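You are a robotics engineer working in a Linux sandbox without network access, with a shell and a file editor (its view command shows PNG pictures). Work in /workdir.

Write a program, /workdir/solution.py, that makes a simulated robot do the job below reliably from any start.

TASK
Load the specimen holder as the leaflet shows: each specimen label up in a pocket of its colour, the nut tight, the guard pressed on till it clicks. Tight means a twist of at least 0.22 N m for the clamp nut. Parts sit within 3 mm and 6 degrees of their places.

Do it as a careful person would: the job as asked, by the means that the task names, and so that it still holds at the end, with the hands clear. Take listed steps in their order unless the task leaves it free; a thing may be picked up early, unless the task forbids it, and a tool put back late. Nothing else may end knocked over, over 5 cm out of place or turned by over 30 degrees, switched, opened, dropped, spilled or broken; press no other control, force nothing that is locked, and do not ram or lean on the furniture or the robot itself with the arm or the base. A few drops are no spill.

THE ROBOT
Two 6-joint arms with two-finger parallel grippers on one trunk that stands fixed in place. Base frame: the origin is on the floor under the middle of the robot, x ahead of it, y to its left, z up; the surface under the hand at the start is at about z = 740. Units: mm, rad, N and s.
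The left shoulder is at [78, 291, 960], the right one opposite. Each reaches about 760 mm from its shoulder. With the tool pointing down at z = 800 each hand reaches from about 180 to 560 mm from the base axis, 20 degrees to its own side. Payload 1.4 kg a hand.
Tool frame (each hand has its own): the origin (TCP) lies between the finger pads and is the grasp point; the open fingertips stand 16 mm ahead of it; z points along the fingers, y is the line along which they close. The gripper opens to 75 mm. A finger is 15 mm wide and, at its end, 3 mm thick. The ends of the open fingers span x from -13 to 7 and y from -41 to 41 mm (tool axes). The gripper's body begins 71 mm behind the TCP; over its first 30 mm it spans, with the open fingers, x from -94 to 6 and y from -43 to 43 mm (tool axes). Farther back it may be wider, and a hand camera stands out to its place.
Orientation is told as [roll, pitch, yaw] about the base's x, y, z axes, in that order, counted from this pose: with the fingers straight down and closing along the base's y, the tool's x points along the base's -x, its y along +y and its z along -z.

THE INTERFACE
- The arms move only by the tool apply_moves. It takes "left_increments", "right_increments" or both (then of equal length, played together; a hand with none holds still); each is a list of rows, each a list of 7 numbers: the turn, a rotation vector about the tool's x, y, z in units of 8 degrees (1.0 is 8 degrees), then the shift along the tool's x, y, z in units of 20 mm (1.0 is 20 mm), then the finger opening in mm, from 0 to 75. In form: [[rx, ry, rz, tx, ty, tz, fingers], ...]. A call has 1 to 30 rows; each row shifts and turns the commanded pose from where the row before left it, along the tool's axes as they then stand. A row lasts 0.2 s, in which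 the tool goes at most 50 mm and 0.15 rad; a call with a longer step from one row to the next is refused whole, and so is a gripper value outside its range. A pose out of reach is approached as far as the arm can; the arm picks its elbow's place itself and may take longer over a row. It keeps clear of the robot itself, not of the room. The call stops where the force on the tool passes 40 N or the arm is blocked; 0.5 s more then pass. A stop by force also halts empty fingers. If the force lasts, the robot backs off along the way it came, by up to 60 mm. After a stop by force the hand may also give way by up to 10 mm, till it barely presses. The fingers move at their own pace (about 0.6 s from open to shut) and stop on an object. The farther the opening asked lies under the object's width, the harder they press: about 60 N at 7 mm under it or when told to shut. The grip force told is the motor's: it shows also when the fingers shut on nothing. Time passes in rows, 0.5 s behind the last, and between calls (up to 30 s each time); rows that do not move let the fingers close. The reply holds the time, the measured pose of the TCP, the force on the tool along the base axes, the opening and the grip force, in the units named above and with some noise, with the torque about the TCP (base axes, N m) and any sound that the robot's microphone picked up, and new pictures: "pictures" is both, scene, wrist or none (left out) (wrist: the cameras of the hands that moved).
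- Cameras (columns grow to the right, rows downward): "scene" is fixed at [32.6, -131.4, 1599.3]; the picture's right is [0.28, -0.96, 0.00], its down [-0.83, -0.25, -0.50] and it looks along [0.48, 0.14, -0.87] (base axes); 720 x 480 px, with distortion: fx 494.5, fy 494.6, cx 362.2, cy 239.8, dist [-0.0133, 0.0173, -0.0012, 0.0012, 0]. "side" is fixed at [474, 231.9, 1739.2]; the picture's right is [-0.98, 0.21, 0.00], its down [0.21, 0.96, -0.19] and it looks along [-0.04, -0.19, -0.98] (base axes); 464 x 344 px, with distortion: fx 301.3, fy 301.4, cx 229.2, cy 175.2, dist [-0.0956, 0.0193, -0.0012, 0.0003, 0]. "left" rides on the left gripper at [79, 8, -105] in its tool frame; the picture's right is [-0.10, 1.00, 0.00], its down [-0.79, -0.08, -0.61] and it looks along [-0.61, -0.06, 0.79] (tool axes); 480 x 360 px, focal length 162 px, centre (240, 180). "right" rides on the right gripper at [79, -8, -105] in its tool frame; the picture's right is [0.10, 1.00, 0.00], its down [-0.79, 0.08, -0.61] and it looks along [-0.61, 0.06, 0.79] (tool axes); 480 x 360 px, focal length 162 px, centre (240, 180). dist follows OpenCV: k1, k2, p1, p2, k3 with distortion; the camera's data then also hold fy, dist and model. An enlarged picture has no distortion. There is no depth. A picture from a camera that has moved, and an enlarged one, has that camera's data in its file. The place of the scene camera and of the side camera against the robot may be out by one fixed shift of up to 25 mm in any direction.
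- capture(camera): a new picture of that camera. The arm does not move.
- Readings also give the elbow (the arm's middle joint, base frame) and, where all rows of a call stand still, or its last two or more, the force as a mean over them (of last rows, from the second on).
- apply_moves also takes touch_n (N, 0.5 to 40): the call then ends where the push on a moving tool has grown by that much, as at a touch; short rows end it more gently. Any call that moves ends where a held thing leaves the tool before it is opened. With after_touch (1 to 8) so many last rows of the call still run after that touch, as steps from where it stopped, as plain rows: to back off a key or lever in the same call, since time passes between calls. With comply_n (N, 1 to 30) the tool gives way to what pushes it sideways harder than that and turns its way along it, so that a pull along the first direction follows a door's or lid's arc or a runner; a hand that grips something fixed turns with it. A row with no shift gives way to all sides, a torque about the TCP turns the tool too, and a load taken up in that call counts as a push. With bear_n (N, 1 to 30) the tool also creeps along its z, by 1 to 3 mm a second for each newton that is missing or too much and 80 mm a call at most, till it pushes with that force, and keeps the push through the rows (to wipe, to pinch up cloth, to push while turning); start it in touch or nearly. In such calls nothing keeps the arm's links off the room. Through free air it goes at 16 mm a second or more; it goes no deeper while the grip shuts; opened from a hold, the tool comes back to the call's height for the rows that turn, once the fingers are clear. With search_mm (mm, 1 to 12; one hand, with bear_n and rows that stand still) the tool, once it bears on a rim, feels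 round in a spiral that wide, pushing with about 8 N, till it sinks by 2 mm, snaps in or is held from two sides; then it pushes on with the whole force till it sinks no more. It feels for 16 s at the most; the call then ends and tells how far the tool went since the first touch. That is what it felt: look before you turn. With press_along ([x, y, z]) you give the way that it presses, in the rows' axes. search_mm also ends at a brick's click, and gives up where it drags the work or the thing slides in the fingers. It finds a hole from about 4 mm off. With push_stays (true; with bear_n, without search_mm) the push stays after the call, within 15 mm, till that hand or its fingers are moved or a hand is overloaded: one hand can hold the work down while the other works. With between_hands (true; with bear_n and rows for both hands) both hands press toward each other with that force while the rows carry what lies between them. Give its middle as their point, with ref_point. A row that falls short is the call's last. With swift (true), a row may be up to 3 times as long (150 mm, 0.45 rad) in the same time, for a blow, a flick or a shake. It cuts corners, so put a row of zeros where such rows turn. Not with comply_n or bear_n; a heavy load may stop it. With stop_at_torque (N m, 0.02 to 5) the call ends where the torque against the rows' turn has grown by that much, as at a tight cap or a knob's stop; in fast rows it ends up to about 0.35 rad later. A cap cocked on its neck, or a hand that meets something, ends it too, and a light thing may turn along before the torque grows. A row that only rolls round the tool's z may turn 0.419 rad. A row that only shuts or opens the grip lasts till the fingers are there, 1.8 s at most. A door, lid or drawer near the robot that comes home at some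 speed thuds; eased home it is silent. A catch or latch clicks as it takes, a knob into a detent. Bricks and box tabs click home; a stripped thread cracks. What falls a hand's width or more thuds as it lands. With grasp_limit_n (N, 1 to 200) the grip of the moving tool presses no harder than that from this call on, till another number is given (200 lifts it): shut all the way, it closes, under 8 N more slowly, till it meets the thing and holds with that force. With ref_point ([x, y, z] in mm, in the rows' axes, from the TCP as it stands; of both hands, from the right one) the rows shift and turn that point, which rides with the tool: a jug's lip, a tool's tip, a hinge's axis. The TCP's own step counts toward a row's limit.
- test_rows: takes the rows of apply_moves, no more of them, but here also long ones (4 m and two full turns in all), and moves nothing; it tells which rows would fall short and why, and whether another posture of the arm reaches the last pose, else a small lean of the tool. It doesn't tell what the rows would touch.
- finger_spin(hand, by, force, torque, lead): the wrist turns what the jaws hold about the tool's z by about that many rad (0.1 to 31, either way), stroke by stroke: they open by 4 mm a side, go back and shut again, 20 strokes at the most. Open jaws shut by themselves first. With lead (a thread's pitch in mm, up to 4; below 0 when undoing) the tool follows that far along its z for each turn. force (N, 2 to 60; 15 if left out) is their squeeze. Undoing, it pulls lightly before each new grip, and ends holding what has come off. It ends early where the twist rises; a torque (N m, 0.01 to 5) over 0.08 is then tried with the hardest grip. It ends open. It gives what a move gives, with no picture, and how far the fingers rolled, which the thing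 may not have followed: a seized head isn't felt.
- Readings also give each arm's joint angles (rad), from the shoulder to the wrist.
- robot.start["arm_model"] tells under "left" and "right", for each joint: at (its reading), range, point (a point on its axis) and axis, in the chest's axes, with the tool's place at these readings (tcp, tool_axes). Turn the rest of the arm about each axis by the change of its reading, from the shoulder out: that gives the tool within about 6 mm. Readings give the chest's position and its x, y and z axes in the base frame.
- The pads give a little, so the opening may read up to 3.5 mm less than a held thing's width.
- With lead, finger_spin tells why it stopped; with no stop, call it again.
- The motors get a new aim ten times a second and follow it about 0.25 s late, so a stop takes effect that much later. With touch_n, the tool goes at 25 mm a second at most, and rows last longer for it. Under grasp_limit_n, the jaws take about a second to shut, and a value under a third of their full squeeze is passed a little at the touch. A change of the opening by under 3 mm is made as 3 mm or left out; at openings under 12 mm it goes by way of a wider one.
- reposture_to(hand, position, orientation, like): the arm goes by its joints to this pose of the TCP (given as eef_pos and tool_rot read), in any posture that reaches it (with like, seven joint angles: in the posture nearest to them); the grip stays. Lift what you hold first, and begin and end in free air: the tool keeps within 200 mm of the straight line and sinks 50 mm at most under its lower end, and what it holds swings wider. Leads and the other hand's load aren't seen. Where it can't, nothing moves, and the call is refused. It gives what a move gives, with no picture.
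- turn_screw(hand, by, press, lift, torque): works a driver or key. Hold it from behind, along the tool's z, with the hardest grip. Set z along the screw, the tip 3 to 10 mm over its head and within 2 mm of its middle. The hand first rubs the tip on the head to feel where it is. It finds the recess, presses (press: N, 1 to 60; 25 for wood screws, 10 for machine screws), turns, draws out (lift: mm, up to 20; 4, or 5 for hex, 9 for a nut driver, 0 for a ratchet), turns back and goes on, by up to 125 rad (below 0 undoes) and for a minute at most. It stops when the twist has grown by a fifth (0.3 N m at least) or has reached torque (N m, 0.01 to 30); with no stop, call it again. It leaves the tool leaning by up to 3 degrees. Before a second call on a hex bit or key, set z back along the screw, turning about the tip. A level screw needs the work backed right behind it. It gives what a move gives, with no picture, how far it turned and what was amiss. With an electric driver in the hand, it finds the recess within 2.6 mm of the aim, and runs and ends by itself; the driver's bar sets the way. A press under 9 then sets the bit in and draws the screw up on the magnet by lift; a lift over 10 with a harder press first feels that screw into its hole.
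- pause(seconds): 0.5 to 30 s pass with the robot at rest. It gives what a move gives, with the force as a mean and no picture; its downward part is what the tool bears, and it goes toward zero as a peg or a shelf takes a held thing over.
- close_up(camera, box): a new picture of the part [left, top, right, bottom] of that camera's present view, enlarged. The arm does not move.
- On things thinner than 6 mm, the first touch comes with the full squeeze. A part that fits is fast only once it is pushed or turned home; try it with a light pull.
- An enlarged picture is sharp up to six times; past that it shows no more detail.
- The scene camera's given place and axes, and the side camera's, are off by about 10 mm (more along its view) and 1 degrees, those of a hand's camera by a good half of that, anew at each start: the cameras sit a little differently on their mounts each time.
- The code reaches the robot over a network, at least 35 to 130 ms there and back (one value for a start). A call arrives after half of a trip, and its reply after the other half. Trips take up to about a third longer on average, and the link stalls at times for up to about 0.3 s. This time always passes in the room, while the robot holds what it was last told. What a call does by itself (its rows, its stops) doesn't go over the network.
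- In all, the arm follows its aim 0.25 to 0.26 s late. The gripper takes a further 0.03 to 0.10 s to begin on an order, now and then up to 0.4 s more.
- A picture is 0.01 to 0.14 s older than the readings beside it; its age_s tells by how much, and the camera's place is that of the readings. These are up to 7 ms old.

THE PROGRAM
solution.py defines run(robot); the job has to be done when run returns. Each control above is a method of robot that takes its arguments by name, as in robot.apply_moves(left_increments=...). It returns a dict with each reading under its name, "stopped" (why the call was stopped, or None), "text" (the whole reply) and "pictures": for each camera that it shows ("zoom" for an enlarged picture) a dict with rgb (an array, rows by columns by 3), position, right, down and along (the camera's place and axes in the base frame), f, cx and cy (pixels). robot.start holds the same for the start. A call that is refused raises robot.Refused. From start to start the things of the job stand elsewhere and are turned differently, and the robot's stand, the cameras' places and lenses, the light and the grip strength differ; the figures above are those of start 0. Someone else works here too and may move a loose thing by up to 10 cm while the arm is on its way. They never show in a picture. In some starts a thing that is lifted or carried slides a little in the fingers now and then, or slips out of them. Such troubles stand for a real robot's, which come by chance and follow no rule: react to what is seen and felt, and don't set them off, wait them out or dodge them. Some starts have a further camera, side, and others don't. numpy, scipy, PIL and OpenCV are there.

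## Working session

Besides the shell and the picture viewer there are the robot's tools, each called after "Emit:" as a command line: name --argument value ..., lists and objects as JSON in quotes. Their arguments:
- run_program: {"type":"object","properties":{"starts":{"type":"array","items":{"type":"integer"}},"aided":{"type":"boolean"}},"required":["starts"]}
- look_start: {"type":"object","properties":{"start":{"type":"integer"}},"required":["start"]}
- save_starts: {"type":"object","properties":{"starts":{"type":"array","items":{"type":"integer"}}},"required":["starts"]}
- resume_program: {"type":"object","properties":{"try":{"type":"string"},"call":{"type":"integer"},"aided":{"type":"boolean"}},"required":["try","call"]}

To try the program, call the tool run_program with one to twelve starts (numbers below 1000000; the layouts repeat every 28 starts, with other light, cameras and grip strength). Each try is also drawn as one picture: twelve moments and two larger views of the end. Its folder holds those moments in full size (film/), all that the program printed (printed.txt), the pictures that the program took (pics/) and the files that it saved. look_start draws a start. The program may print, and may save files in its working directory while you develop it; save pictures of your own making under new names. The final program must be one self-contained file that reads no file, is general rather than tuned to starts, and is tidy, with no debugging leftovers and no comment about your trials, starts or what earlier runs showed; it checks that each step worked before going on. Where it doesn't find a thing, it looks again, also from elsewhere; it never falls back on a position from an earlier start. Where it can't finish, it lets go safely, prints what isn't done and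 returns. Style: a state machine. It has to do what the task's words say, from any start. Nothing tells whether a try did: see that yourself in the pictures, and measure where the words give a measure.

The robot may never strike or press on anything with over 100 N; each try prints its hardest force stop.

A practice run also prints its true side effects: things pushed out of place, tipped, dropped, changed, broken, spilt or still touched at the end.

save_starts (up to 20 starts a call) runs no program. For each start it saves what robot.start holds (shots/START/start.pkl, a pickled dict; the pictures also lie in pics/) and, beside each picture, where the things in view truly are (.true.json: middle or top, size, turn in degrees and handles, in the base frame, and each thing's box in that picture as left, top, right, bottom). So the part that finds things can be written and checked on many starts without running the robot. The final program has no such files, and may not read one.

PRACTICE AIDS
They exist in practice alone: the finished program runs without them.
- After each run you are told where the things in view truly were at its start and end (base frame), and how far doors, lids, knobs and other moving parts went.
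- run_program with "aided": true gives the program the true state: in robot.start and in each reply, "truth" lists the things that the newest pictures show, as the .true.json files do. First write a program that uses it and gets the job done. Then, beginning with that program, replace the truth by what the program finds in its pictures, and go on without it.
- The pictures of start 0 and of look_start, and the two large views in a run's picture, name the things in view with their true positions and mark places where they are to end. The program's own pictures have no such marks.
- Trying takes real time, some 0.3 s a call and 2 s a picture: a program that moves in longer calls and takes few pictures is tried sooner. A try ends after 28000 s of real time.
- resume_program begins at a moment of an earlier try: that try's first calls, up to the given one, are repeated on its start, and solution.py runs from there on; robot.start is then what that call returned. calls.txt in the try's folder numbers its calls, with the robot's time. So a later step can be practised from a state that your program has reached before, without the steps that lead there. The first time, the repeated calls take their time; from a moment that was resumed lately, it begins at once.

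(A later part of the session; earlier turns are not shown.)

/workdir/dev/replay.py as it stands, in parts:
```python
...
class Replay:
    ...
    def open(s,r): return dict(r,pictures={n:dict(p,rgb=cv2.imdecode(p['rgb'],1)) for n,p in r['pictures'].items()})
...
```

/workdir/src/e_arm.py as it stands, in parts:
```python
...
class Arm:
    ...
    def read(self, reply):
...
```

Emit:
run_program --starts '[19,57,100,203]'

```text
start 19: the program ran to its end; ended at 694 s after 354 calls; force stops 0; side effects: none; picture: runs/037_start19/film.png
truly, at the start (base frame, mm): loading plate middle [382.0, 291.0, 753.0], turned -92.0 degrees; holder disc middle [444.0, 544.0, 774.0], turned -131.0 degrees; black specimen middle [224.0, 0.0, 752.0], turned -57.0 degrees; green specimen middle [245.0, 176.0, 752.0], turned 118.0 degrees; red specimen middle [312.0, 159.0, 752.0], turned 174.0 degrees; black specimen middle [457.0, 57.0, 752.0], turned 4.0 degrees; green specimen middle [239.0, 347.0, 752.0], turned -102.0 degrees; red specimen middle [517.0, 236.0, 752.0], turned -66.0 degrees; pressure plate middle [252.0, 526.0, 749.0], turned 79.0 degrees; clamp nut middle [242.0, 258.0, 747.0], turned 168.0 degrees; thread guard middle [448.0, 172.0, 750.0], turned -27.0 degrees; red plug middle [210.0, -103.0, 747.0], turned 90.0 degrees; black plug middle [314.0, -123.0, 747.0], turned 90.0 degrees; blue plug middle [366.0, -153.0, 747.0], turned 90.0 degrees; yellow plug middle [262.0, -223.0, 747.0], turned 90.0 degrees; rectifier middle [525.0, -185.0, 791.0], turned -90.0 degrees
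truly, at the end (base frame, mm): loading plate middle [382.0, 291.0, 753.0], turned -92.0 degrees; holder disc middle [382.0, 291.0, 791.0], turned -92.0 degrees; black specimen middle [384.0, 341.0, 772.0], turned -50.0 degrees; green specimen middle [425.0, 264.0, 772.0], turned 155.0 degrees; red specimen middle [426.0, 315.0, 772.0], turned -159.0 degrees; black specimen middle [380.0, 242.0, 772.0], turned 103.0 degrees; green specimen middle [340.0, 317.0, 772.0], turned 166.0 degrees; red specimen middle [337.0, 268.0, 772.0], turned -56.0 degrees; pressure plate middle [383.0, 291.0, 793.0], turned 57.0 degrees; clamp nut middle [382.0, 291.0, 810.0], turned -158.0 degrees; thread guard middle [382.0, 291.0, 829.0], turned -9.0 degrees; yellow plug middle [262.0, -223.0, 747.0], turned 90.0 degrees; blue plug middle [366.0, -153.0, 747.0], turned 90.0 degrees; black plug middle [314.0, -123.0, 747.0], turned 90.0 degrees; red plug middle [210.0, -103.0, 747.0], turned 90.0 degrees; hull cell middle [505.0, -390.0, 811.0], turned -90.0 degrees
Trouble: the left arm was stopped: a row fell short
The holder is loaded.
calls 354 t 694 cpu 62

start 57: the program ran to its end; ended at 718 s after 361 calls; force stops 0; side effects: none; picture: runs/037_start57/film.png
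truly, at the start (base frame, mm): loading plate middle [460.0, 435.0, 753.0], turned -91.0 degrees; holder disc middle [471.0, 747.0, 774.0], turned 125.0 degrees; black specimen middle [413.0, 226.0, 752.0], turned 28.0 degrees; green specimen middle [596.0, 399.0, 752.0], turned 168.0 degrees; red specimen middle [540.0, 286.0, 752.0], turned 108.0 degrees; black specimen middle [266.0, 380.0, 752.0], turned -161.0 degrees; green specimen middle [398.0, 98.0, 752.0], turned -92.0 degrees; red specimen middle [268.0, 259.0, 752.0], turned 60.0 degrees; pressure plate middle [268.0, 573.0, 749.0], turned 59.0 degrees; clamp nut middle [340.0, 132.0, 747.0], turned 93.0 degrees; thread guard middle [510.0, 563.0, 750.0], turned -37.0 degrees; red plug middle [260.0, 47.0, 747.0], turned 90.0 degrees; black plug middle [364.0, 27.0, 747.0], turned 90.0 degrees; yellow plug middle [312.0, -73.0, 747.0], turned 90.0 degrees; blue plug middle [416.0, -3.0, 747.0], turned 90.0 degrees; rectifier middle [575.0, -35.0, 791.0], turned -90.0 degrees
truly, at the end (base frame, mm): loading plate middle [460.0, 435.0, 753.0], turned -91.0 degrees; holder disc middle [460.0, 435.0, 791.0], turned 88.0 degrees; black specimen middle [461.0, 485.0, 772.0], turned 86.0 degrees; green specimen middle [417.0, 461.0, 772.0], turned -152.0 degrees; red specimen middle [503.0, 459.0, 772.0], turned 168.0 degrees; black specimen middle [458.0, 385.0, 772.0], turned 138.0 degrees; green specimen middle [502.0, 409.0, 772.0], turned -73.0 degrees; red specimen middle [416.0, 412.0, 772.0], turned 139.0 degrees; pressure plate middle [460.0, 435.0, 793.0], turned 28.0 degrees; clamp nut middle [460.0, 435.0, 810.0], turned 115.0 degrees; thread guard middle [460.0, 435.0, 829.0], turned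 -47.0 degrees; yellow plug middle [312.0, -73.0, 747.0], turned 90.0 degrees; red plug middle [260.0, 47.0, 747.0], turned 90.0 degrees; ammeter middle [550.0, -420.0, 804.0], turned -90.0 degrees; hull cell middle [555.0, -240.0, 811.0], turned -90.0 degrees; black plug middle [364.0, 27.0, 747.0], turned 90.0 degrees
The holder is loaded.
calls 361 t 718 cpu 56

start 100: the program ran to its end; ended at 953 s after 484 calls; force stops 0; side effects: none; picture: runs/037_start100/film.png
truly, at the start (base frame, mm): loading plate middle [615.0, -59.0, 753.0], turned -133.0 degrees; holder disc middle [760.0, 95.0, 774.0], turned 126.0 degrees; black specimen middle [499.0, 150.0, 752.0], turned 73.0 degrees; green specimen middle [458.0, -124.0, 752.0], turned 24.0 degrees; red specimen middle [479.0, -279.0, 752.0], turned -5.0 degrees; black specimen middle [310.0, -112.0, 752.0], turned -63.0 degrees; green specimen middle [364.0, -82.0, 752.0], turned -59.0 degrees; red specimen middle [532.0, -177.0, 752.0], turned -45.0 degrees; pressure plate middle [659.0, 250.0, 749.0], turned 28.0 degrees; clamp nut middle [448.0, 7.0, 747.0], turned -46.0 degrees; thread guard middle [341.0, 5.0, 750.0], turned 95.0 degrees; red plug middle [217.0, -151.0, 747.0], turned 45.0 degrees; black plug middle [276.0, -238.0, 747.0], turned 45.0 degrees; blue plug middle [292.0, -296.0, 747.0], turned 45.0 degrees; yellow plug middle [169.0, -272.0, 747.0], turned 45.0 degrees; rectifier middle [382.0, -431.0, 791.0], turned -135.0 degrees
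truly, at the end (base frame, mm): loading plate middle [615.0, -59.0, 753.0], turned -133.0 degrees; holder disc middle [615.0, -59.0, 791.0], turned 46.0 degrees; black specimen middle [649.0, -23.0, 772.0], turned 69.0 degrees; green specimen middle [628.0, -107.0, 772.0], turned 51.0 degrees; red specimen middle [566.0, -47.0, 772.0], turned 102.0 degrees; black specimen middle [579.0, -95.0, 772.0], turned 13.0 degrees; green specimen middle [601.0, -11.0, 772.0], turned -43.0 degrees; red specimen middle [663.0, -70.0, 772.0], turned -48.0 degrees; pressure plate middle [614.0, -59.0, 793.0], turned 5.0 degrees; clamp nut middle [615.0, -59.0, 810.0], turned -94.0 degrees; thread guard middle [615.0, -59.0, 829.0], turned 102.0 degrees; blue plug middle [292.0, -296.0, 747.0], turned 45.0 degrees; black plug middle [276.0, -238.0, 747.0], turned 45.0 degrees; yellow plug middle [169.0, -272.0, 747.0], turned 45.0 degrees; rectifier middle [382.0, -431.0, 791.0], turned -135.0 degrees; red plug middle [217.0, -151.0, 747.0], turned 45.0 degrees
The holder is loaded.
calls 484 t 953 cpu 81

start 203: the program ran to its end; ended at 940 s after 439 calls; force stops 0; side effects: none; picture: runs/037_start203/film.png
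truly, at the start (base frame, mm): loading plate middle [513.0, -60.0, 753.0], turned -135.0 degrees; holder disc middle [720.0, 82.0, 774.0], turned -134.0 degrees; black specimen middle [544.0, -364.0, 752.0], turned -11.0 degrees; green specimen middle [454.0, -190.0, 752.0], turned 153.0 degrees; red specimen middle [365.0, -108.0, 752.0], turned -74.0 degrees; black specimen middle [369.0, -195.0, 752.0], turned 5.0 degrees; green specimen middle [518.0, -258.0, 752.0], turned -153.0 degrees; red specimen middle [316.0, 52.0, 752.0], turned -31.0 degrees; pressure plate middle [564.0, 208.0, 749.0], turned 35.0 degrees; clamp nut middle [629.0, -141.0, 747.0], turned 160.0 degrees; thread guard middle [418.0, 99.0, 750.0], turned -61.0 degrees; black plug middle [170.0, -274.0, 747.0], turned 45.0 degrees; blue plug middle [186.0, -332.0, 747.0], turned 45.0 degrees; rectifier middle [276.0, -467.0, 791.0], turned -135.0 degrees; leaflet middle [783.0, -199.0, 873.0], turned -132.0 degrees
truly, at the end (base frame, mm): loading plate middle [513.0, -60.0, 753.0], turned -135.0 degrees; holder disc middle [513.0, -60.0, 791.0], turned -136.0 degrees; black specimen middle [548.0, -26.0, 772.0], turned 83.0 degrees; green specimen middle [525.0, -109.0, 772.0], turned 107.0 degrees; red specimen middle [560.0, -74.0, 772.0], turned -71.0 degrees; black specimen middle [477.0, -96.0, 772.0], turned 19.0 degrees; green specimen middle [500.0, -12.0, 772.0], turned -78.0 degrees; red specimen middle [465.0, -47.0, 772.0], turned -88.0 degrees; pressure plate middle [513.0, -60.0, 793.0], turned -23.0 degrees; clamp nut middle [513.0, -60.0, 810.0], turned 133.0 degrees; thread guard middle [513.0, -60.0, 829.0], turned -86.0 degrees; blue plug middle [186.0, -332.0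, 747.0], turned 45.0 degrees; rectifier middle [276.0, -467.0, 791.0], turned -135.0 degrees; black plug middle [170.0, -274.0, 747.0], turned 45.0 degrees; hull cell middle [117.0, -598.0, 811.0], turned -135.0 degrees
Trouble: the left arm was stopped: stopped in row 7 (left hand): the held thing left the tool; the commanded pose is now the measured one
Trouble: the nut does not go in
The holder is loaded.
calls 439 t 940 cpu 83
```

```bash
cd /workdir && grep -B8 -A14 "a row fell short" runs/037_start19/log.txt | cut -c1-200; python dev/brief.py 037 | cut -c1-700
```

```text
  [147] disc: sup 0.91 n 150 chi 1 moved [ 1.  -0.3  0.5]
  [147] red: sup 0.89 n 56 chi 0 moved [-0.5  0.2 -0.2]
  seated red [ 0.4 -0.2 -0.2] 0.1
PICK pressure plate [244.7 527. ] left grip (40, 8) tilt 15 az 60 cost 0.6 final True t 286
  [149] pressure plate: sup 0.97 n 116 chi 1 moved [0.5 1.1 0.7]
  [151] pressure plate: sup 0.96 n 109 chi 1 moved [-0.2  0.2  0.1]
  [151] settle [ 0.4 -0.6  0.3] 0.2deg
  [152] short: roached as far as the arm can: row 4 (row 4: the arm would meet the robot's body; short by 5.0 mm and 0.0 rad)
Trouble: the left arm was stopped: a row fell short
== recover [153] t 296
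== search [155] t 299
PICK pressure plate [244.8 527.2] left grip (40, 8) tilt -10 az 20 cost 0.8 final True t 299
  [157] pressure plate: sup 0.93 n 102 chi 2 moved [-1.9 -1.1  0.1]
  [159] pressure plate: sup 0.87 n 99 chi 1 moved [-0.7 -0.4  0.3]
  [159] settle [-0.8 -0.4  0.2] 0.3deg
  [160] settle [0.1 0.2 0.5] 0.3deg
  [163] disc: sup 0.92 n 37 chi 2 moved [-2.4  0.4 -0.1]
  [163] pressure plate(held): sup 0.91 n 87 chi 0 moved [-0.4  0.1  0.3]
  [163] plate: sup 0.95 n 59 chi 1 moved [-0.2  0.  -0.5]
  [165] disc: sup 0.96 n 49 chi 1 moved [-0.7  0.1  0.4]
  [165] plate: sup 0.97 n 87 chi 0 moved [-0.1 -0.  -0.1]
  [165] settle [-0.3 -0.2  1.7] 0.2deg
  [166] pressed (): off [ 0.2 -0.2  1.8] lean 0.1 F [ 0.1 -0.2  0.8]
037_start19 disL10 blaL-20 blaL30 greL-10 greL-5 redL10 redL25 preL15 [152] short: roached as far as the arm can: row 4 (row 4: the arm would meet the robot's body; short by 5.0 mm and 0.0 rad) <<Trouble: the left arm was stopped: a row fell short>> preL-10 nutL-10 nutL10 nut:turns 6.07 z 46.4 twists [0.26, 0.42] last 0.68 guaL10 NF [343] pressure plate: sup 0.92 n 13 NF [343] disc: sup 0.00 n 1 [348] heard: snap <<The holder is loaded.>>
037_start57 disL30 blaL10 blaL-10 taps2 greL30 greL25 redL10 redL25 preL10 nutL10 nutL10 nut:turns 6.07 z 46.7 twists [0.22, 0.33] last 0.55 guaL15 NF [346] nut: sup 0.45 n 49 NF [346] pressure plate: sup 1.00 n 12 NF [346] disc: sup 0.00 n 3 NF [346] plate: sup 1.00 n 14 taps2 [355] heard: snap <<The holder is loaded.>>
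037_start100 dis>L65 disL55 blaR25 blaR45 greR35 greL40 taps2 redR35 redR45 pre>L35 preR35 taps2 nutR35 nutR50 nut:turns 6.20 z 46.1 twists [0.11, 0.16, 0.17, 0.28, 0.4, 0.46] last 0.65 guaR35 NF [467] disc: sup 0.00 n 9 NF [469] pressure plate: sup 1.00 n 13 NF [469] disc: sup 0.00 n 0 NF [469] plate: sup 0.00 n 4 taps3 [478] heard: snap <<The holder is loaded.>>
037_start203 dis>L55 disL40 taps3 blaR5 taps2 blaR30 greR10 greR15 redR15 redR20 preL30 [190]SLIP preL30 taps2 nutR30 taps6 <<Trouble: the nut does not go in>> nutR30 nut:turns 6.20 z 46.4 twists [0.1, 0.13, 0.18, 0.3, 0.49] last 0.74 guaR20 NF [427] pressure plate: sup 0.93 n 14 NF [427] disc: sup 0.00 n 0 taps2 [433] heard: snap <<The holder is loaded.>>
```

View /workdir/runs/037_start203/film.png

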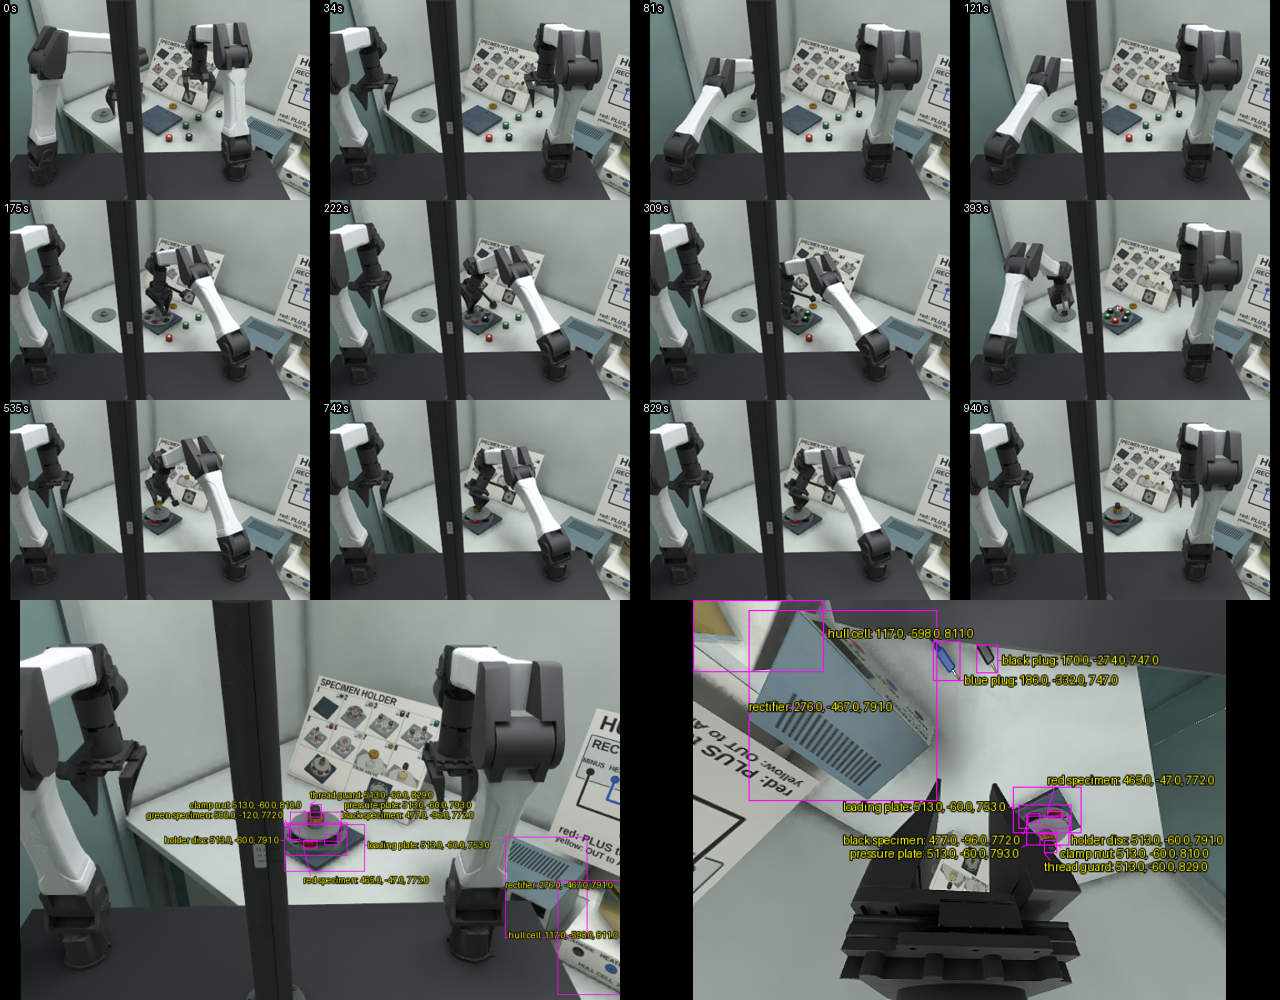

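```bash
cd /workdir && cat src/a_geometry.py src/b_belief.py src/c_vision.py
```

```text
from collections import namedtuple
from itertools import product

import cv2
import numpy as np
from scipy.optimize import linear_sum_assignment
from scipy.spatial.transform import Rotation

# ----------------------------------------------------------------------------
# Geometry helpers (mm, rad; poses are 4 x 4 matrices)
# ----------------------------------------------------------------------------

UP = np.array([0.0, 0.0, 1.0])
POINTING_DOWN = np.diag([-1.0, 1.0, -1.0])
rad = np.radians
norm = np.linalg.norm


def rotm(vector):
    return cv2.Rodrigues(np.asarray(vector, float))[0]


def rotv(matrix):
    return Rotation.from_matrix(matrix).as_rotvec()


def pose(rotation=None, position=None):
    T = np.eye(4)
    if rotation is not None:
        T[:3, :3] = rotation
    if position is not None:
        T[:3, 3] = position
    return T


def inv(T):
    return pose(T[:3, :3].T, -T[:3, :3].T @ T[:3, 3])


def carry(T, points):
    return np.asarray(points, float) @ T[:3, :3].T + T[:3, 3]


def shifted(T, offset):
    return pose(T[:3, :3], T[:3, 3] + offset)


def turned(T, vector, about):
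    R = rotm(vector)
    return pose(R, about - R @ about) @ T


def standing(x, y, z, yaw=0.0):
    return pose(rotm([0, 0, yaw]), [x, y, z])


def from_axes(axes, position):
    u, _, vt = np.linalg.svd(np.array(axes, float).T)
    return pose(u @ vt, position)


def cross(a, b):
    """Like numpy's, but much quicker on small arrays."""
    a, b, i, j = np.asarray(a), np.asarray(b), (1, 2, 0), (2, 0, 1)
    return a.take(i, -1) * b.take(j, -1) - a.take(j, -1) * b.take(i, -1)


def unit(v):
    return np.asarray(v, float) / max(norm(v), 1e-12)


def wrap(angle, period=2 * np.pi):
    return (angle + period / 2) % period - period / 2


def heading(v):
    return np.arctan2(v[1], v[0])


def yaw_of(T):
    return heading(T[:3, 0])


def lean_of(T):
    return np.arccos(np.clip(T[2, 2], -1, 1))


def angle_about(axis, a, b):
    return np.arctan2(axis @ cross(a, b), a @ b - (a @ axis) * (b @ axis))


def swing(a, b):
    """Rotation vector of the shortest turn from direction a to direction b."""
    c = cross(a, b)
    return unit(c) * np.arctan2(norm(c), a @ b)


# ----------------------------------------------------------------------------
# One Kalman filter holds all that is uncertain: the arms' and cameras' errors and the parts' poses
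# ----------------------------------------------------------------------------

def twist(T):
    return np.append(rotv(T[:3, :3]), T[:3, 3])


class Unknown:
    """A pose, or six joint angles, with its place in the filter's covariance."""

    def __init__(self, value, first):
        self.value, self.index = np.array(value, float), np.arange(first, first + 6)

    def stepped(self, step):
        return self.value + step if self.value.ndim == 1 else self.value @ pose(rotm(step[:3]), step[3:])


class Belief:
    def __init__(self):
        self.P, self.unknowns = np.zeros((0, 0)), []

    def add(self, value, sigmas):
        unknown = Unknown(value, len(self.P))
        self.unknowns.append(unknown)
        self.P = np.pad(self.P, (0, 6))
        self.loosen(unknown, sigmas)
        return unknown

    def loosen(self, unknown, sigmas, keep=1.0):
        """Adds doubt; keep is the share of what was known that still holds."""
        self.P[unknown.index] *= np.reshape(keep, (-1, 1))
        self.P[:, unknown.index] *= keep
        self.P[unknown.index, unknown.index] += np.square(sigmas)

    def redefine(self, unknown, predict, unknowns, sigmas):
        """Makes an unknown what predict gives, with the doubt that goes with that and some more."""
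        unknown.value, A = self.linearise(predict, unknowns)
        self.P[unknown.index] = A @ self.P
        self.P[:, unknown.index] = self.P @ A.T
        self.loosen(unknown, sigmas)

    def linearise(self, predict, unknowns):
        """The pose that predict gives, and its Jacobian in that pose's own axes."""
        T = predict()
        back, A = inv(T), np.zeros((6, len(self.P)))
        for unknown in dict.fromkeys(unknowns):
            value = unknown.value
            for column, step in zip(unknown.index, 1e-5 * np.eye(6)):
                unknown.value = unknown.stepped(step)
                D = back @ predict()
                A[:, column] = np.array([D[2, 1], D[0, 2], D[1, 0], *D[:3, 3]]) / 1e-5
                unknown.value = value
        return T, A

    def doubt(self, predict, unknowns):
        T, A = self.linearise(predict, unknowns)
        return T, A @ self.P @ A.T

    def update(self, predict, unknowns, seen, information, pull=0.0):
        """Takes in a measurement of the predicted pose, given in information form about seen."""
        before, step = [u.value for u in self.unknowns], np.zeros(len(self.P))
        for _ in range(3):
            T, A = self.linearise(lambda: inv(seen) @ predict(), unknowns)
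            A = np.kron(np.eye(2), T[:3, :3]) @ A
            gain = self.P @ A.T @ np.linalg.inv(np.eye(6) + information @ A @ self.P @ A.T)
            step = gain @ (pull - information @ (twist(T) - A @ step))
            for unknown, value in zip(self.unknowns, before):
                unknown.value = value
                unknown.value = unknown.stepped(step[unknown.index])
        self.P -= gain @ information @ A @ self.P
        self.P = (self.P + self.P.T) / 2


# ----------------------------------------------------------------------------
# Pictures, and fitting an outline to them
# ----------------------------------------------------------------------------

LUM, RED, GREEN, GOLD = range(4)
CHANNELS = np.array([[0.33, 0.34, 0.33], [1, -0.6, -0.4], [-1.2, 1.2, 0], [0.5, 0.5, -1]], np.float32)


class View:
    """A picture with its lens, and T, the best estimate of the camera's pose."""

    def __init__(self, picture, white=None):
        self.rgb = np.asarray(picture["rgb"], np.float32)
        self.height, self.width = self.rgb.shape[:2]
        self.f = np.array([picture["f"], picture.get("fy", picture["f"])])
        self.centre = np.array([picture["cx"], picture["cy"]]) - 0.5
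        self.dist = np.array(picture["dist"], float) if picture.get("dist") is not None else np.zeros(5)
        self.told = from_axes([picture["right"], picture["down"], picture["along"]], picture["position"])
        self.T = self.told.copy()
        self.white = self.table_colour() if white is None else white
        self.hidden = np.zeros((self.height, self.width), np.uint8)
        self.maps = (self.rgb / self.white) @ CHANNELS.T
        self.smooth = cv2.GaussianBlur(self.maps, (0, 0), 0.9)
        self.gx = cv2.Sobel(self.smooth, cv2.CV_32F, 1, 0) / 8
        self.gy = cv2.Sobel(self.smooth, cv2.CV_32F, 0, 1) / 8

    def table_colour(self):
        pixels = self.rgb[::3, ::3].reshape(-1, 3)
        level = pixels.mean(1)
        bright = (level >= np.percentile(level, 70)) & (level <= np.percentile(level, 95))
        return np.maximum(np.median(pixels[bright], 0), 1.0)

    def image(self, points):
        """Pixels of points given in the camera's frame."""
        xy = points[..., :2] / np.maximum(points[..., 2:], 1.0)
        if self.dist.any():
            k1, k2, p1, p2, k3 = self.dist
            x, y = xy[..., 0], xy[..., 1]
            r2 = np.minimum(x * x + y * y, 1.5)
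            k = 1 + r2 * (k1 + r2 * (k2 + r2 * k3))
            xy = np.stack([x * k + 2 * p1 * x * y + p2 * (r2 + 2 * x * x),
                           y * k + p1 * (r2 + 2 * y * y) + 2 * p2 * x * y], -1)
        return xy * self.f + self.centre

    def project(self, points):
        return self.image(carry(inv(self.T), points))

    def bearing(self, pixel):
        """Unit direction of a pixel in the camera's frame."""
        xy = (np.asarray(pixel, float) - self.centre) / self.f
        for _ in range(8 if self.dist.any() else 0):
            xy = xy + (pixel - self.image(np.append(xy, 1.0))) / self.f
        return unit(np.append(xy, 1.0))

    def at_height(self, pixel, z):
        ray = self.T[:3, :3] @ self.bearing(pixel)
        return self.T[:3, 3] + ray * (z - self.T[2, 3]) / min(ray[2], -0.02)

    def shows(self, pixels, border=2):
        u, v = np.rint(pixels[..., 0]).astype(int), np.rint(pixels[..., 1]).astype(int)
        inside = (u >= border) & (u < self.width - border) & (v >= border) & (v < self.height - border)
        return inside & (self.hidden[v.clip(0, self.height - 1), u.clip(0, self.width - 1)] == 0)

    def cover(self, points, mask, grow=0.0):
        """Paints the convex outline of points (camera frame) into a mask."""
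        pixels = self.image(points).clip(-4000, 4000).astype(np.float32)
        hull = np.rint(cv2.convexHull(pixels) * 8).astype(np.int32)
        cv2.fillConvexPoly(mask, hull, 1, shift=3)
        if grow >= 0.5:
            cv2.polylines(mask, [hull], True, 1, int(round(2 * grow)), shift=3)
        return mask


def sample(layers, pixels):
    pixels = np.asarray(pixels, np.float32)
    return cv2.remap(layers, pixels[..., 0], pixels[..., 1], cv2.INTER_LINEAR, borderMode=cv2.BORDER_REPLICATE)


def circle(radius, z, centre=(0.0, 0.0), count=24):
    a = np.arange(count) * 2 * np.pi / count
    return np.stack([centre[0] + radius * np.cos(a), centre[1] + radius * np.sin(a), np.full(count, float(z))], 1)


class Outline:
    """The edges of a body as seen from the point eye, in the body's frame.

    Each sample is a row: point (3), tangent (3), outward direction (3), the channel that
    shows the edge, and the sign of that channel's step outward (0: either).
    """

    def __init__(self, eye):
        self.eye, self.rows, self.solids = eye, [], []

    def add(self, points, tangent, outward, channel, sign):
        columns = [np.broadcast_to(c, (len(points), 3)) for c in (points, tangent, outward)]
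        self.rows.append(np.hstack(columns + [np.tile([channel, sign], (len(points), 1))]))

    def ring(self, radius, z, channel, sign, centre=(0.0, 0.0), count=40, side=None):
        """A level circle; side keeps its "near" or its "far" arc alone."""
        outward = circle(1.0, 0.0, count=count)
        points = circle(radius, z, centre, count)
        facing = (outward * (self.eye - points)).sum(1) / norm(self.eye - points, axis=1)
        keep = {None: np.ones(count, bool), "near": facing > 0.05, "far": facing < -0.05}[side]
        self.add(points[keep], cross(UP, outward[keep]), outward[keep], channel, sign)

    def line(self, a, b, outward, channel, sign, count=8):
        a, b = np.asarray(a, float), np.asarray(b, float)
        self.add(a + np.outer((np.arange(count) + 0.5) / count, b - a), unit(b - a), outward, channel, sign)

    def flanks(self, radius, low, high, channel, sign, centre=(0.0, 0.0), count=6):
        """The two straight edges of an upright cylinder's silhouette."""
        to_eye = self.eye[:2] - centre
        if norm(to_eye) > 1.5 * radius:
            for way in (-1, 1):
                a = heading(to_eye) + way * np.arccos(radius / norm(to_eye))
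                outward = np.array([np.cos(a), np.sin(a), 0.0])
                foot = np.append(centre, 0.0) + radius * outward
                self.line(foot + low * UP, foot + high * UP, outward, channel, sign, count)

    def solid(self, radius, low, high, centre=(0.0, 0.0)):
        """An upright cylinder that hides the edges behind it."""
        self.solids.append((np.asarray(centre, float), radius - 0.3, low + 0.3, high - 0.3))

    def visible(self):
        rows = np.vstack(self.rows)
        points, seen = rows[:, :3], np.ones(len(rows), bool)
        ray = self.eye - points
        rise = np.where(np.abs(ray[:, 2]) < 1e-6, 1e-6, ray[:, 2])
        for centre, radius, low, high in self.solids:
            t = np.sort([(low - points[:, 2]) / rise, (high - points[:, 2]) / rise], 0).clip(0, 1)
            offset = points[:, :2] - centre
            nearest = np.clip(-(offset * ray[:, :2]).sum(1) / ((ray[:, :2] ** 2).sum(1) + 1e-9), t[0], t[1])
            seen &= (t[1] <= t[0]) | (norm(offset + nearest[:, None] * ray[:, :2], axis=1) > radius)
        return rows[seen]


class Fit:
    """Fits a body's outline to a picture. T is the body's pose in the camera's frame."""

    STEP = 0.006

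    def __init__(self, view, shape, T):
        self.view, self.shape, self.T = view, shape, T.copy()
        self.support, self.share, self.count, self.info = 0.0, 0.0, 0, np.zeros((6, 6))

    def lay_out(self):
        outline = Outline(inv(self.T)[:3, 3])
        self.shape(outline)
        rows = outline.visible()
        here, along, out = (self.view.image(carry(self.T, rows[:, :3] + 0.05 * d))
                            for d in (0, rows[:, 3:6], rows[:, 6:9]))
        normal = (along - here)[:, ::-1] * [1, -1]
        normal /= norm(normal, axis=1)[:, None] + 1e-12
        normal *= np.where((normal * (out - here)).sum(1) < 0, -1, 1)[:, None]
        return rows, here, normal

    def slope(self, rows, pixels, normal):
        """Steepness, with the expected sign, at pixels (samples x places x 2)."""
        pick = np.arange(len(rows)), slice(None), rows[:, 9].astype(int)
        g = sample(self.view.gx, pixels)[pick] * normal[:, :1] + sample(self.view.gy, pixels)[pick] * normal[:, 1:]
        return np.where(rows[:, 10:] == 0, 0.6 * np.abs(g), g * rows[:, 10:]) * self.view.shows(pixels)

    def slide(self, reach):
        """Moves the body across the line of sight, by up to reach pixels, to its best match."""
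        rows, pixels, normal = self.lay_out()
        if len(rows) < 10:
            return self
        keep = slice(None, None, 1 + len(rows) // 160)
        steps = np.arange(-reach, reach + 0.1, max(1.0, min(2.0, reach / 20), reach / 60))
        shifts = np.stack(np.meshgrid(steps, steps), -1).reshape(-1, 2)
        g = self.slope(rows[keep], pixels[keep, None] + shifts, normal[keep])
        score = np.tanh(g.clip(0) / 0.025).mean(0).reshape(len(steps), -1)
        best = shifts[np.argmax(cv2.GaussianBlur(score, (0, 0), 0.8))]
        middle = carry(self.T, rows[:, :3].mean(0))
        aim = self.view.bearing(self.view.image(middle) + best)
        self.T = pose(rotm(swing(unit(middle), aim))) @ self.T
        return self

    def match(self):
        """How well the outline lies on edges where it stands, from 0 to 1."""
        rows, pixels, normal = self.lay_out()
        return np.tanh(self.slope(rows, pixels[:, None], normal).clip(0) / 0.025).mean() if len(rows) else 0.0

    def spin(self, yaws):
        """Turns the body about its z to the best match among these yaws."""
        poses = [self.T @ standing(0, 0, 0, yaw) for yaw in yaws]
        self.T = max(poses, key=lambda T: Fit(self.view, self.shape, T).match())
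        return self

    def colour(self, points):
        """The median of each channel at those of the body's points that are in view."""
        pixels = self.view.image(carry(self.T, points))
        pixels = pixels[self.view.shows(pixels)]
        return np.median(sample(self.view.maps, pixels[None])[0], 0) if len(pixels) else np.full(4, np.nan)

    def candidates(self, rows, pixels, normal, reach):
        """The three steepest edges along each sample's normal: offsets and strengths."""
        offsets = np.arange(-reach - 1, reach + 1.1, 0.5)
        tangent = normal[:, ::-1] * [1, -1]
        g = np.mean([self.slope(rows, (pixels + s * tangent)[:, None] + offsets[:, None] * normal[:, None], normal)
                     for s in (-1.5, 0, 1.5)], 0)
        a, b, c = g[:, :-2], g[:, 1:-1], g[:, 2:]
        peaks = np.where((b > a) & (b >= c) & (b > self.STEP), b, 0.0)
        places = offsets[1:-1] + 0.25 * (a - c) / np.minimum(a - 2 * b + c, -1e-9)
        top = np.argsort(-peaks, 1)[:, :3]
        return np.take_along_axis(places, top, 1), np.take_along_axis(peaks, top, 1)

    def refine(self, doubt, reaches=(10, 5, 3), prior=None):
        """Robust least squares. doubt is the covariance of the turn and shift from the prior, in the body's axes."""
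        prior = self.T.copy() if prior is None else prior
        stiffness = np.linalg.inv(doubt)
        for reach in reaches:
            rows, pixels, normal = self.lay_out()
            shown = self.view.shows(pixels)
            rows, pixels, normal = rows[shown], pixels[shown], normal[shown]
            self.count, self.share = len(rows), shown.sum() / max(len(shown), 1)
            if self.count < 10:
                self.support = 0.0
                return self
            places, strength = self.candidates(rows, pixels, normal, reach)
            trust = np.tanh(strength / 0.02) * np.sqrt(strength / (strength[:, :1] + 1e-9))

            def offset(T):
                return ((self.view.image(carry(T, rows[:, :3])) - pixels) * normal).sum(1)

            J = np.stack([offset(self.T @ pose(rotm(d[:3]), d[3:])) / 1e-4 for d in 1e-4 * np.eye(6)], 1)
            for scale in np.geomspace(0.6 * reach, max(0.6, 0.15 * reach), 5):
                now = offset(self.T)
                miss = places - now[:, None]
                weights = trust / (1 + (miss / scale) ** 2) ** 2
                best = np.arange(len(rows)), weights.argmax(1)
                miss, weight = miss[best], weights[best] / (scale ** 2 + 0.5)
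                self.info, pull = J.T @ (J * weight[:, None]), J.T @ (weight * miss)
                step = np.linalg.solve(self.info + stiffness, pull - stiffness @ twist(inv(prior) @ self.T))
                self.T, self.pull = self.T @ pose(rotm(step[:3]), step[3:]), pull - self.info @ step
            tolerance = max(1.3, 0.28 * self.view.f[0] / norm(self.T[:3, 3]))
            self.rows, self.found = rows, (np.abs(miss) < tolerance) & (strength[best] > 0)
            self.miss, self.edges = miss, pixels + places[best][:, None] * normal
            self.support = float(self.found.mean())
        return self
```

```bash
cd /workdir && cat src/*.py > /tmp/final.py && python - <<'EOF'
import ast,re,collections
s=open('/tmp/final.py').read(); t=ast.parse(s)
words=collections.Counter(re.findall(r'[A-Za-z_]\w*',s))
for n in ast.walk(t):
    names=[]
    if isinstance(n,(ast.FunctionDef,ast.ClassDef)): names=[n.name]+([a.arg for a in n.args.args] if isinstance(n,ast.FunctionDef) else [])
    elif isinstance(n,ast.Name) and isinstance(n.ctx,ast.Store): names=[n.id]
    elif isinstance(n,ast.Attribute) and isinstance(n.ctx,ast.Store): names=[n.attr]
    elif isinstance(n,ast.alias): names=[n.asname or n.name]
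    for x in names:
        if words[x]<2: print('unused',x,n.lineno if hasattr(n,'lineno') else '')
L=[len(l) for l in s.split('\n')]
print(len(L),'lines;',[(k,sum(x>k for x in L)) for k in (100,110,120,125,130,140)])
EOF
python -c "import pyflakes" ; python -c "import black"; python -c "import pycodestyle"; python -V
```

```text
2018 lines; [(100, 197), (110, 116), (120, 42), (125, 21), (130, 12), (140, 2)]
Python 3.13.15Traceback (most recent call last):
  File "<string>", line 1, in <module>
    import pyflakes
ModuleNotFoundError: No module named 'pyflakes'
Traceback (most recent call last):
  File "<string>", line 1, in <module>
    import black
ModuleNotFoundError: No module named 'black'
Traceback (most recent call last):
  File "<string>", line 1, in <module>
    import pycodestyle
ModuleNotFoundError: No module named 'pycodestyle'
```

```bash
cd /workdir && cp -r src dev/src_v37 && awk 'length>120{print FILENAME":"FNR": "$0}' src/*.py; grep -n "\.rows\b\|\.found\b\|\.edges\b\|\.miss\b" src/*.py dev/hooks.py | grep -v "def miss" | cut -c1-150
```

```text
src/e_arm.py:95:         self.lag_doubt = np.array([np.diag([0.003, 0.001 + 0.12 * lag, ripple]) ** 2 for lag, ripple in zip(FRICTION_LAG, RIPPLE)])
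src/e_arm.py:175:         """How far the aims must be ahead of the joints, for the friction and the load. The shoulder's friction grows with the reach."""
src/e_arm.py:190:             self.side, last, asked = np.where(moving, np.sign(q - last), self.side), np.where(moving, q, last), asked | moving
src/e_arm.py:195:         """Moves through free air along a path of joint angles. A loaded arm that trails far may be told blocked at its goal."""
src/e_arm.py:199:         if stopped and not (self.load and "blocked" in stopped and norm((self.tool() - self.tool(path[-1]))[:3, 3]) < 25):
src/f_spot.py:92:         np.add.at(kernel, tuple(np.rint([places.real / GRID + 52, places.imag / GRID + 52]).astype(int)), ways / len(ways))
src/f_spot.py:111:     """The parts that stand at the ground's height in a picture whose tilt is known that well: (name, fit), best first."""
src/f_spot.py:117:         if name not in names or norm(np.abs(place) - ARM_FOOT) > 780 + kind.radius or view.T[2, 3] - ground < 0.3 * distance or size < 3.5:
src/g_world.py:56:     """place is the part's pose on its parent: the arm that holds it, the part that it sits on, or None for the table."""
src/g_world.py:105:         return sorted(parts, key=lambda p: (p.parent is None, not p.sure, -sum(p.sightings.values())))[:KINDS[name].number]
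src/g_world.py:134:             view = View(self.robot.close_up(camera=camera.name, box=camera.frame(points))["pictures"]["zoom"], camera.white)
src/g_world.py:142:             for piece in [carry(arm.tool(), piece) for piece in hand_pieces(arm.opening)] + ([] if own else link_pieces(arm)):
src/g_world.py:177:         fit = Fit(view, fingers_shape(arm.opening), T).slide(1.6 * spread + 3).refine(doubt * 2, (0.4 * spread + 4, 8, 5, 3), T)
src/g_world.py:221:         return any(norm(cross(sight, (inv(view.T) @ other.pose())[:3, 3])) < 15 for other in self.all(part.name) if other is not part)
src/g_world.py:226:         expected, doubt = self.belief.doubt(lambda: inv(view.camera.pose()) @ part.pose(), view.camera.unknowns + part.unknowns)
src/g_world.py:235:                 elif loose and fit.support > 0.78 and not self.is_twin(view, part, fit) and (k < 2 or looks_right(part.name, fit)):
src/g_world.py:258:                 plate.pin_votes[k % 2] += max(0.0, sample(level, dot[None]).max() - np.percentile(sample(level, ring[None]), 80) - 0.05)
src/g_world.py:306:             i, j = min(pairs, key=lambda pair: cost[pair] + 15 * parts[pair[1]].kind.number - parts[pair[1]].kind.radius / 5)
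src/h_plan.py:19:     points = np.vstack([np.einsum("ia,jb,kc,abcx->ijkx", blend, blend, blend, piece.reshape(2, 2, 2, 3)).reshape(-1, 3)[skin]
src/h_plan.py:27:     T = shifted(T, (grip[1] + 5 * np.cos(tilt) + max(7 * np.sin(tilt), -4 * np.sin(tilt))) * UP - T[:3, :3] @ GRASP_POINT)
src/h_plan.py:54:     """The obstacles as they are known now. Beyond the area that the parts take up there may be unknown ones, or no table."""
src/h_plan.py:58:         self.things = [(inv(part.pose()), part.name == "plate", part.kind.solids) for part in parts if part is not without]
src/h_plan.py:61:             self.things += [(inv(T), False, [(5, 0, PIN_TOP)]) for T in (pins[plate.pin_votes.argmax()::2] if plate.sure else pins)]
src/h_plan.py:88:         if (gaps < 0.2 * needed).any() or np.hypot(x - PLATFORM_FRONT, z - z.clip(PLATFORM_BOTTOM, PLATFORM_TOP)).min() < PLATFORM_GAP:
src/h_plan.py:102:                 table[:, k] = [self.strain(arm, hold_pose(place, grip, tilt, AZIMUTHS[k]), hand, slack) for tilt in TILTS]
src/h_plan.py:126:             gap = np.hypot(np.maximum(x - PLATE_HALF, 0), np.maximum(y - PLATE_HALF, 0)) if square else np.hypot(x, y) - solids[0][0]
src/h_plan.py:142:             ends = [within_reach(arm, shifted(T, (level - T[2, 3]) * UP)) if level > T[2, 3] else T for T in (start, goal)]
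src/h_plan.py:186:             table = self.before.strains(arm, T, grip, self.slack) if T is self.source else self.after.strains(arm, T, grip)
src/h_plan.py:189:                     table += 6 * np.exp(-((TILTS[:, None] - move.tilt) / 0.25) ** 2 - (wrap(AZIMUTHS - move.azimuth) / 0.6) ** 2)
src/h_plan.py:198:         return min(self.after.strains(arm, self.source, grip).min() for arm, grip in self.ways) > self.picking(self.source) + 6
src/h_plan.py:223:             for stop in [standing(*place, yaw_of(self.source) + yaw) for place in self.after.free_places(radius, near, count) for yaw in yaws]:
src/h_plan.py:244:         for first, slack, rolls in ((pocket + 8 * inward, 0.0, [0, -25, 25, -50, 50]), (centre + 66 * inward + 3 * UP, 4.0, [-50, 50, -80, 80])):
src/h_plan.py:250:                     choices = [hold_pose(standing(*tip), (0, 8), tilt, bearing) @ standing(0, 0, 0, roll) for tilt in TILTS[-16:]]
src/i_hands.py:67:         return seen + [part for part in others if self.world.measure(view, part, None if parts[0] in seen else part.bottom)]
src/i_hands.py:185:         """Opens the fingers. The part is taken to come to rest on the base at that place, or right below where it is."""
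src/j_job.py:54:         return [seat.part for seat in self.seats[::-1] if seat.part and seat.name not in TINT] + [self.world.one("plate")]
src/j_job.py:164:         """Finds the seat by sight and by feel. A part that cannot be made out in the fingers gets a second look first."""
src/j_job.py:171:         hands.feel_in(part, shifted(self.target(seat), seat.entry * UP) @ turn, seat.play, min(6 + 4 * self.troubles, 16))
src/j_job.py:209:         self.stroke = max((room.stroke(arm, nut.pose(), SCREWING_GRIP) for arm in self.world.arms.values()), key=lambda s: s.worth)
src/j_job.py:222:         path = [arm.solve(within_reach(arm, turned(start, (x - azimuths[0]) * UP, centre), 0.0), -1.0) for x in azimuths]
src/j_job.py:234:         turns = (heading(start[:3, 1]) - heading(arm.tool()[:3, 1]) + 0.5) % (2 * np.pi) / (2 * np.pi) - 0.5 / (2 * np.pi)
src/j_job.py:237:         self.world.attach(nut, nut.parent, [0.005, 0.005, 0.02, 0.2, 0.2, 0.8], lambda T: standing(*T[:2, 3], height, yaw_of(T)))
src/c_vision.py:92:        self.eye, self.rows, self.solids = eye, [], []
src/c_vision.py:96:        self.rows.append(np.hstack(columns + [np.tile([channel, sign], (len(points), 1))]))
src/c_vision.py:125:        rows = np.vstack(self.rows)
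src/c_vision.py:237:            self.rows, self.found = rows, (np.abs(miss) < tolerance) & (strength[best] > 0)
src/c_vision.py:238:            self.miss, self.edges = miss, pixels + places[best][:, None] * normal
src/c_vision.py:239:            self.support = float(self.found.mean())
src/e_arm.py:233:        miss = weights * self.miss(goal, point)
src/e_arm.py:251:            miss = weights * self.miss(goal, point)
src/e_arm.py:255:        return self.miss(goal, point)[3:]
dev/hooks.py:36:            uv=v.image(carry(f.T,f.rows[:,:3]))
dev/hooks.py:37:            for p,ok in zip(uv,f.found):
```

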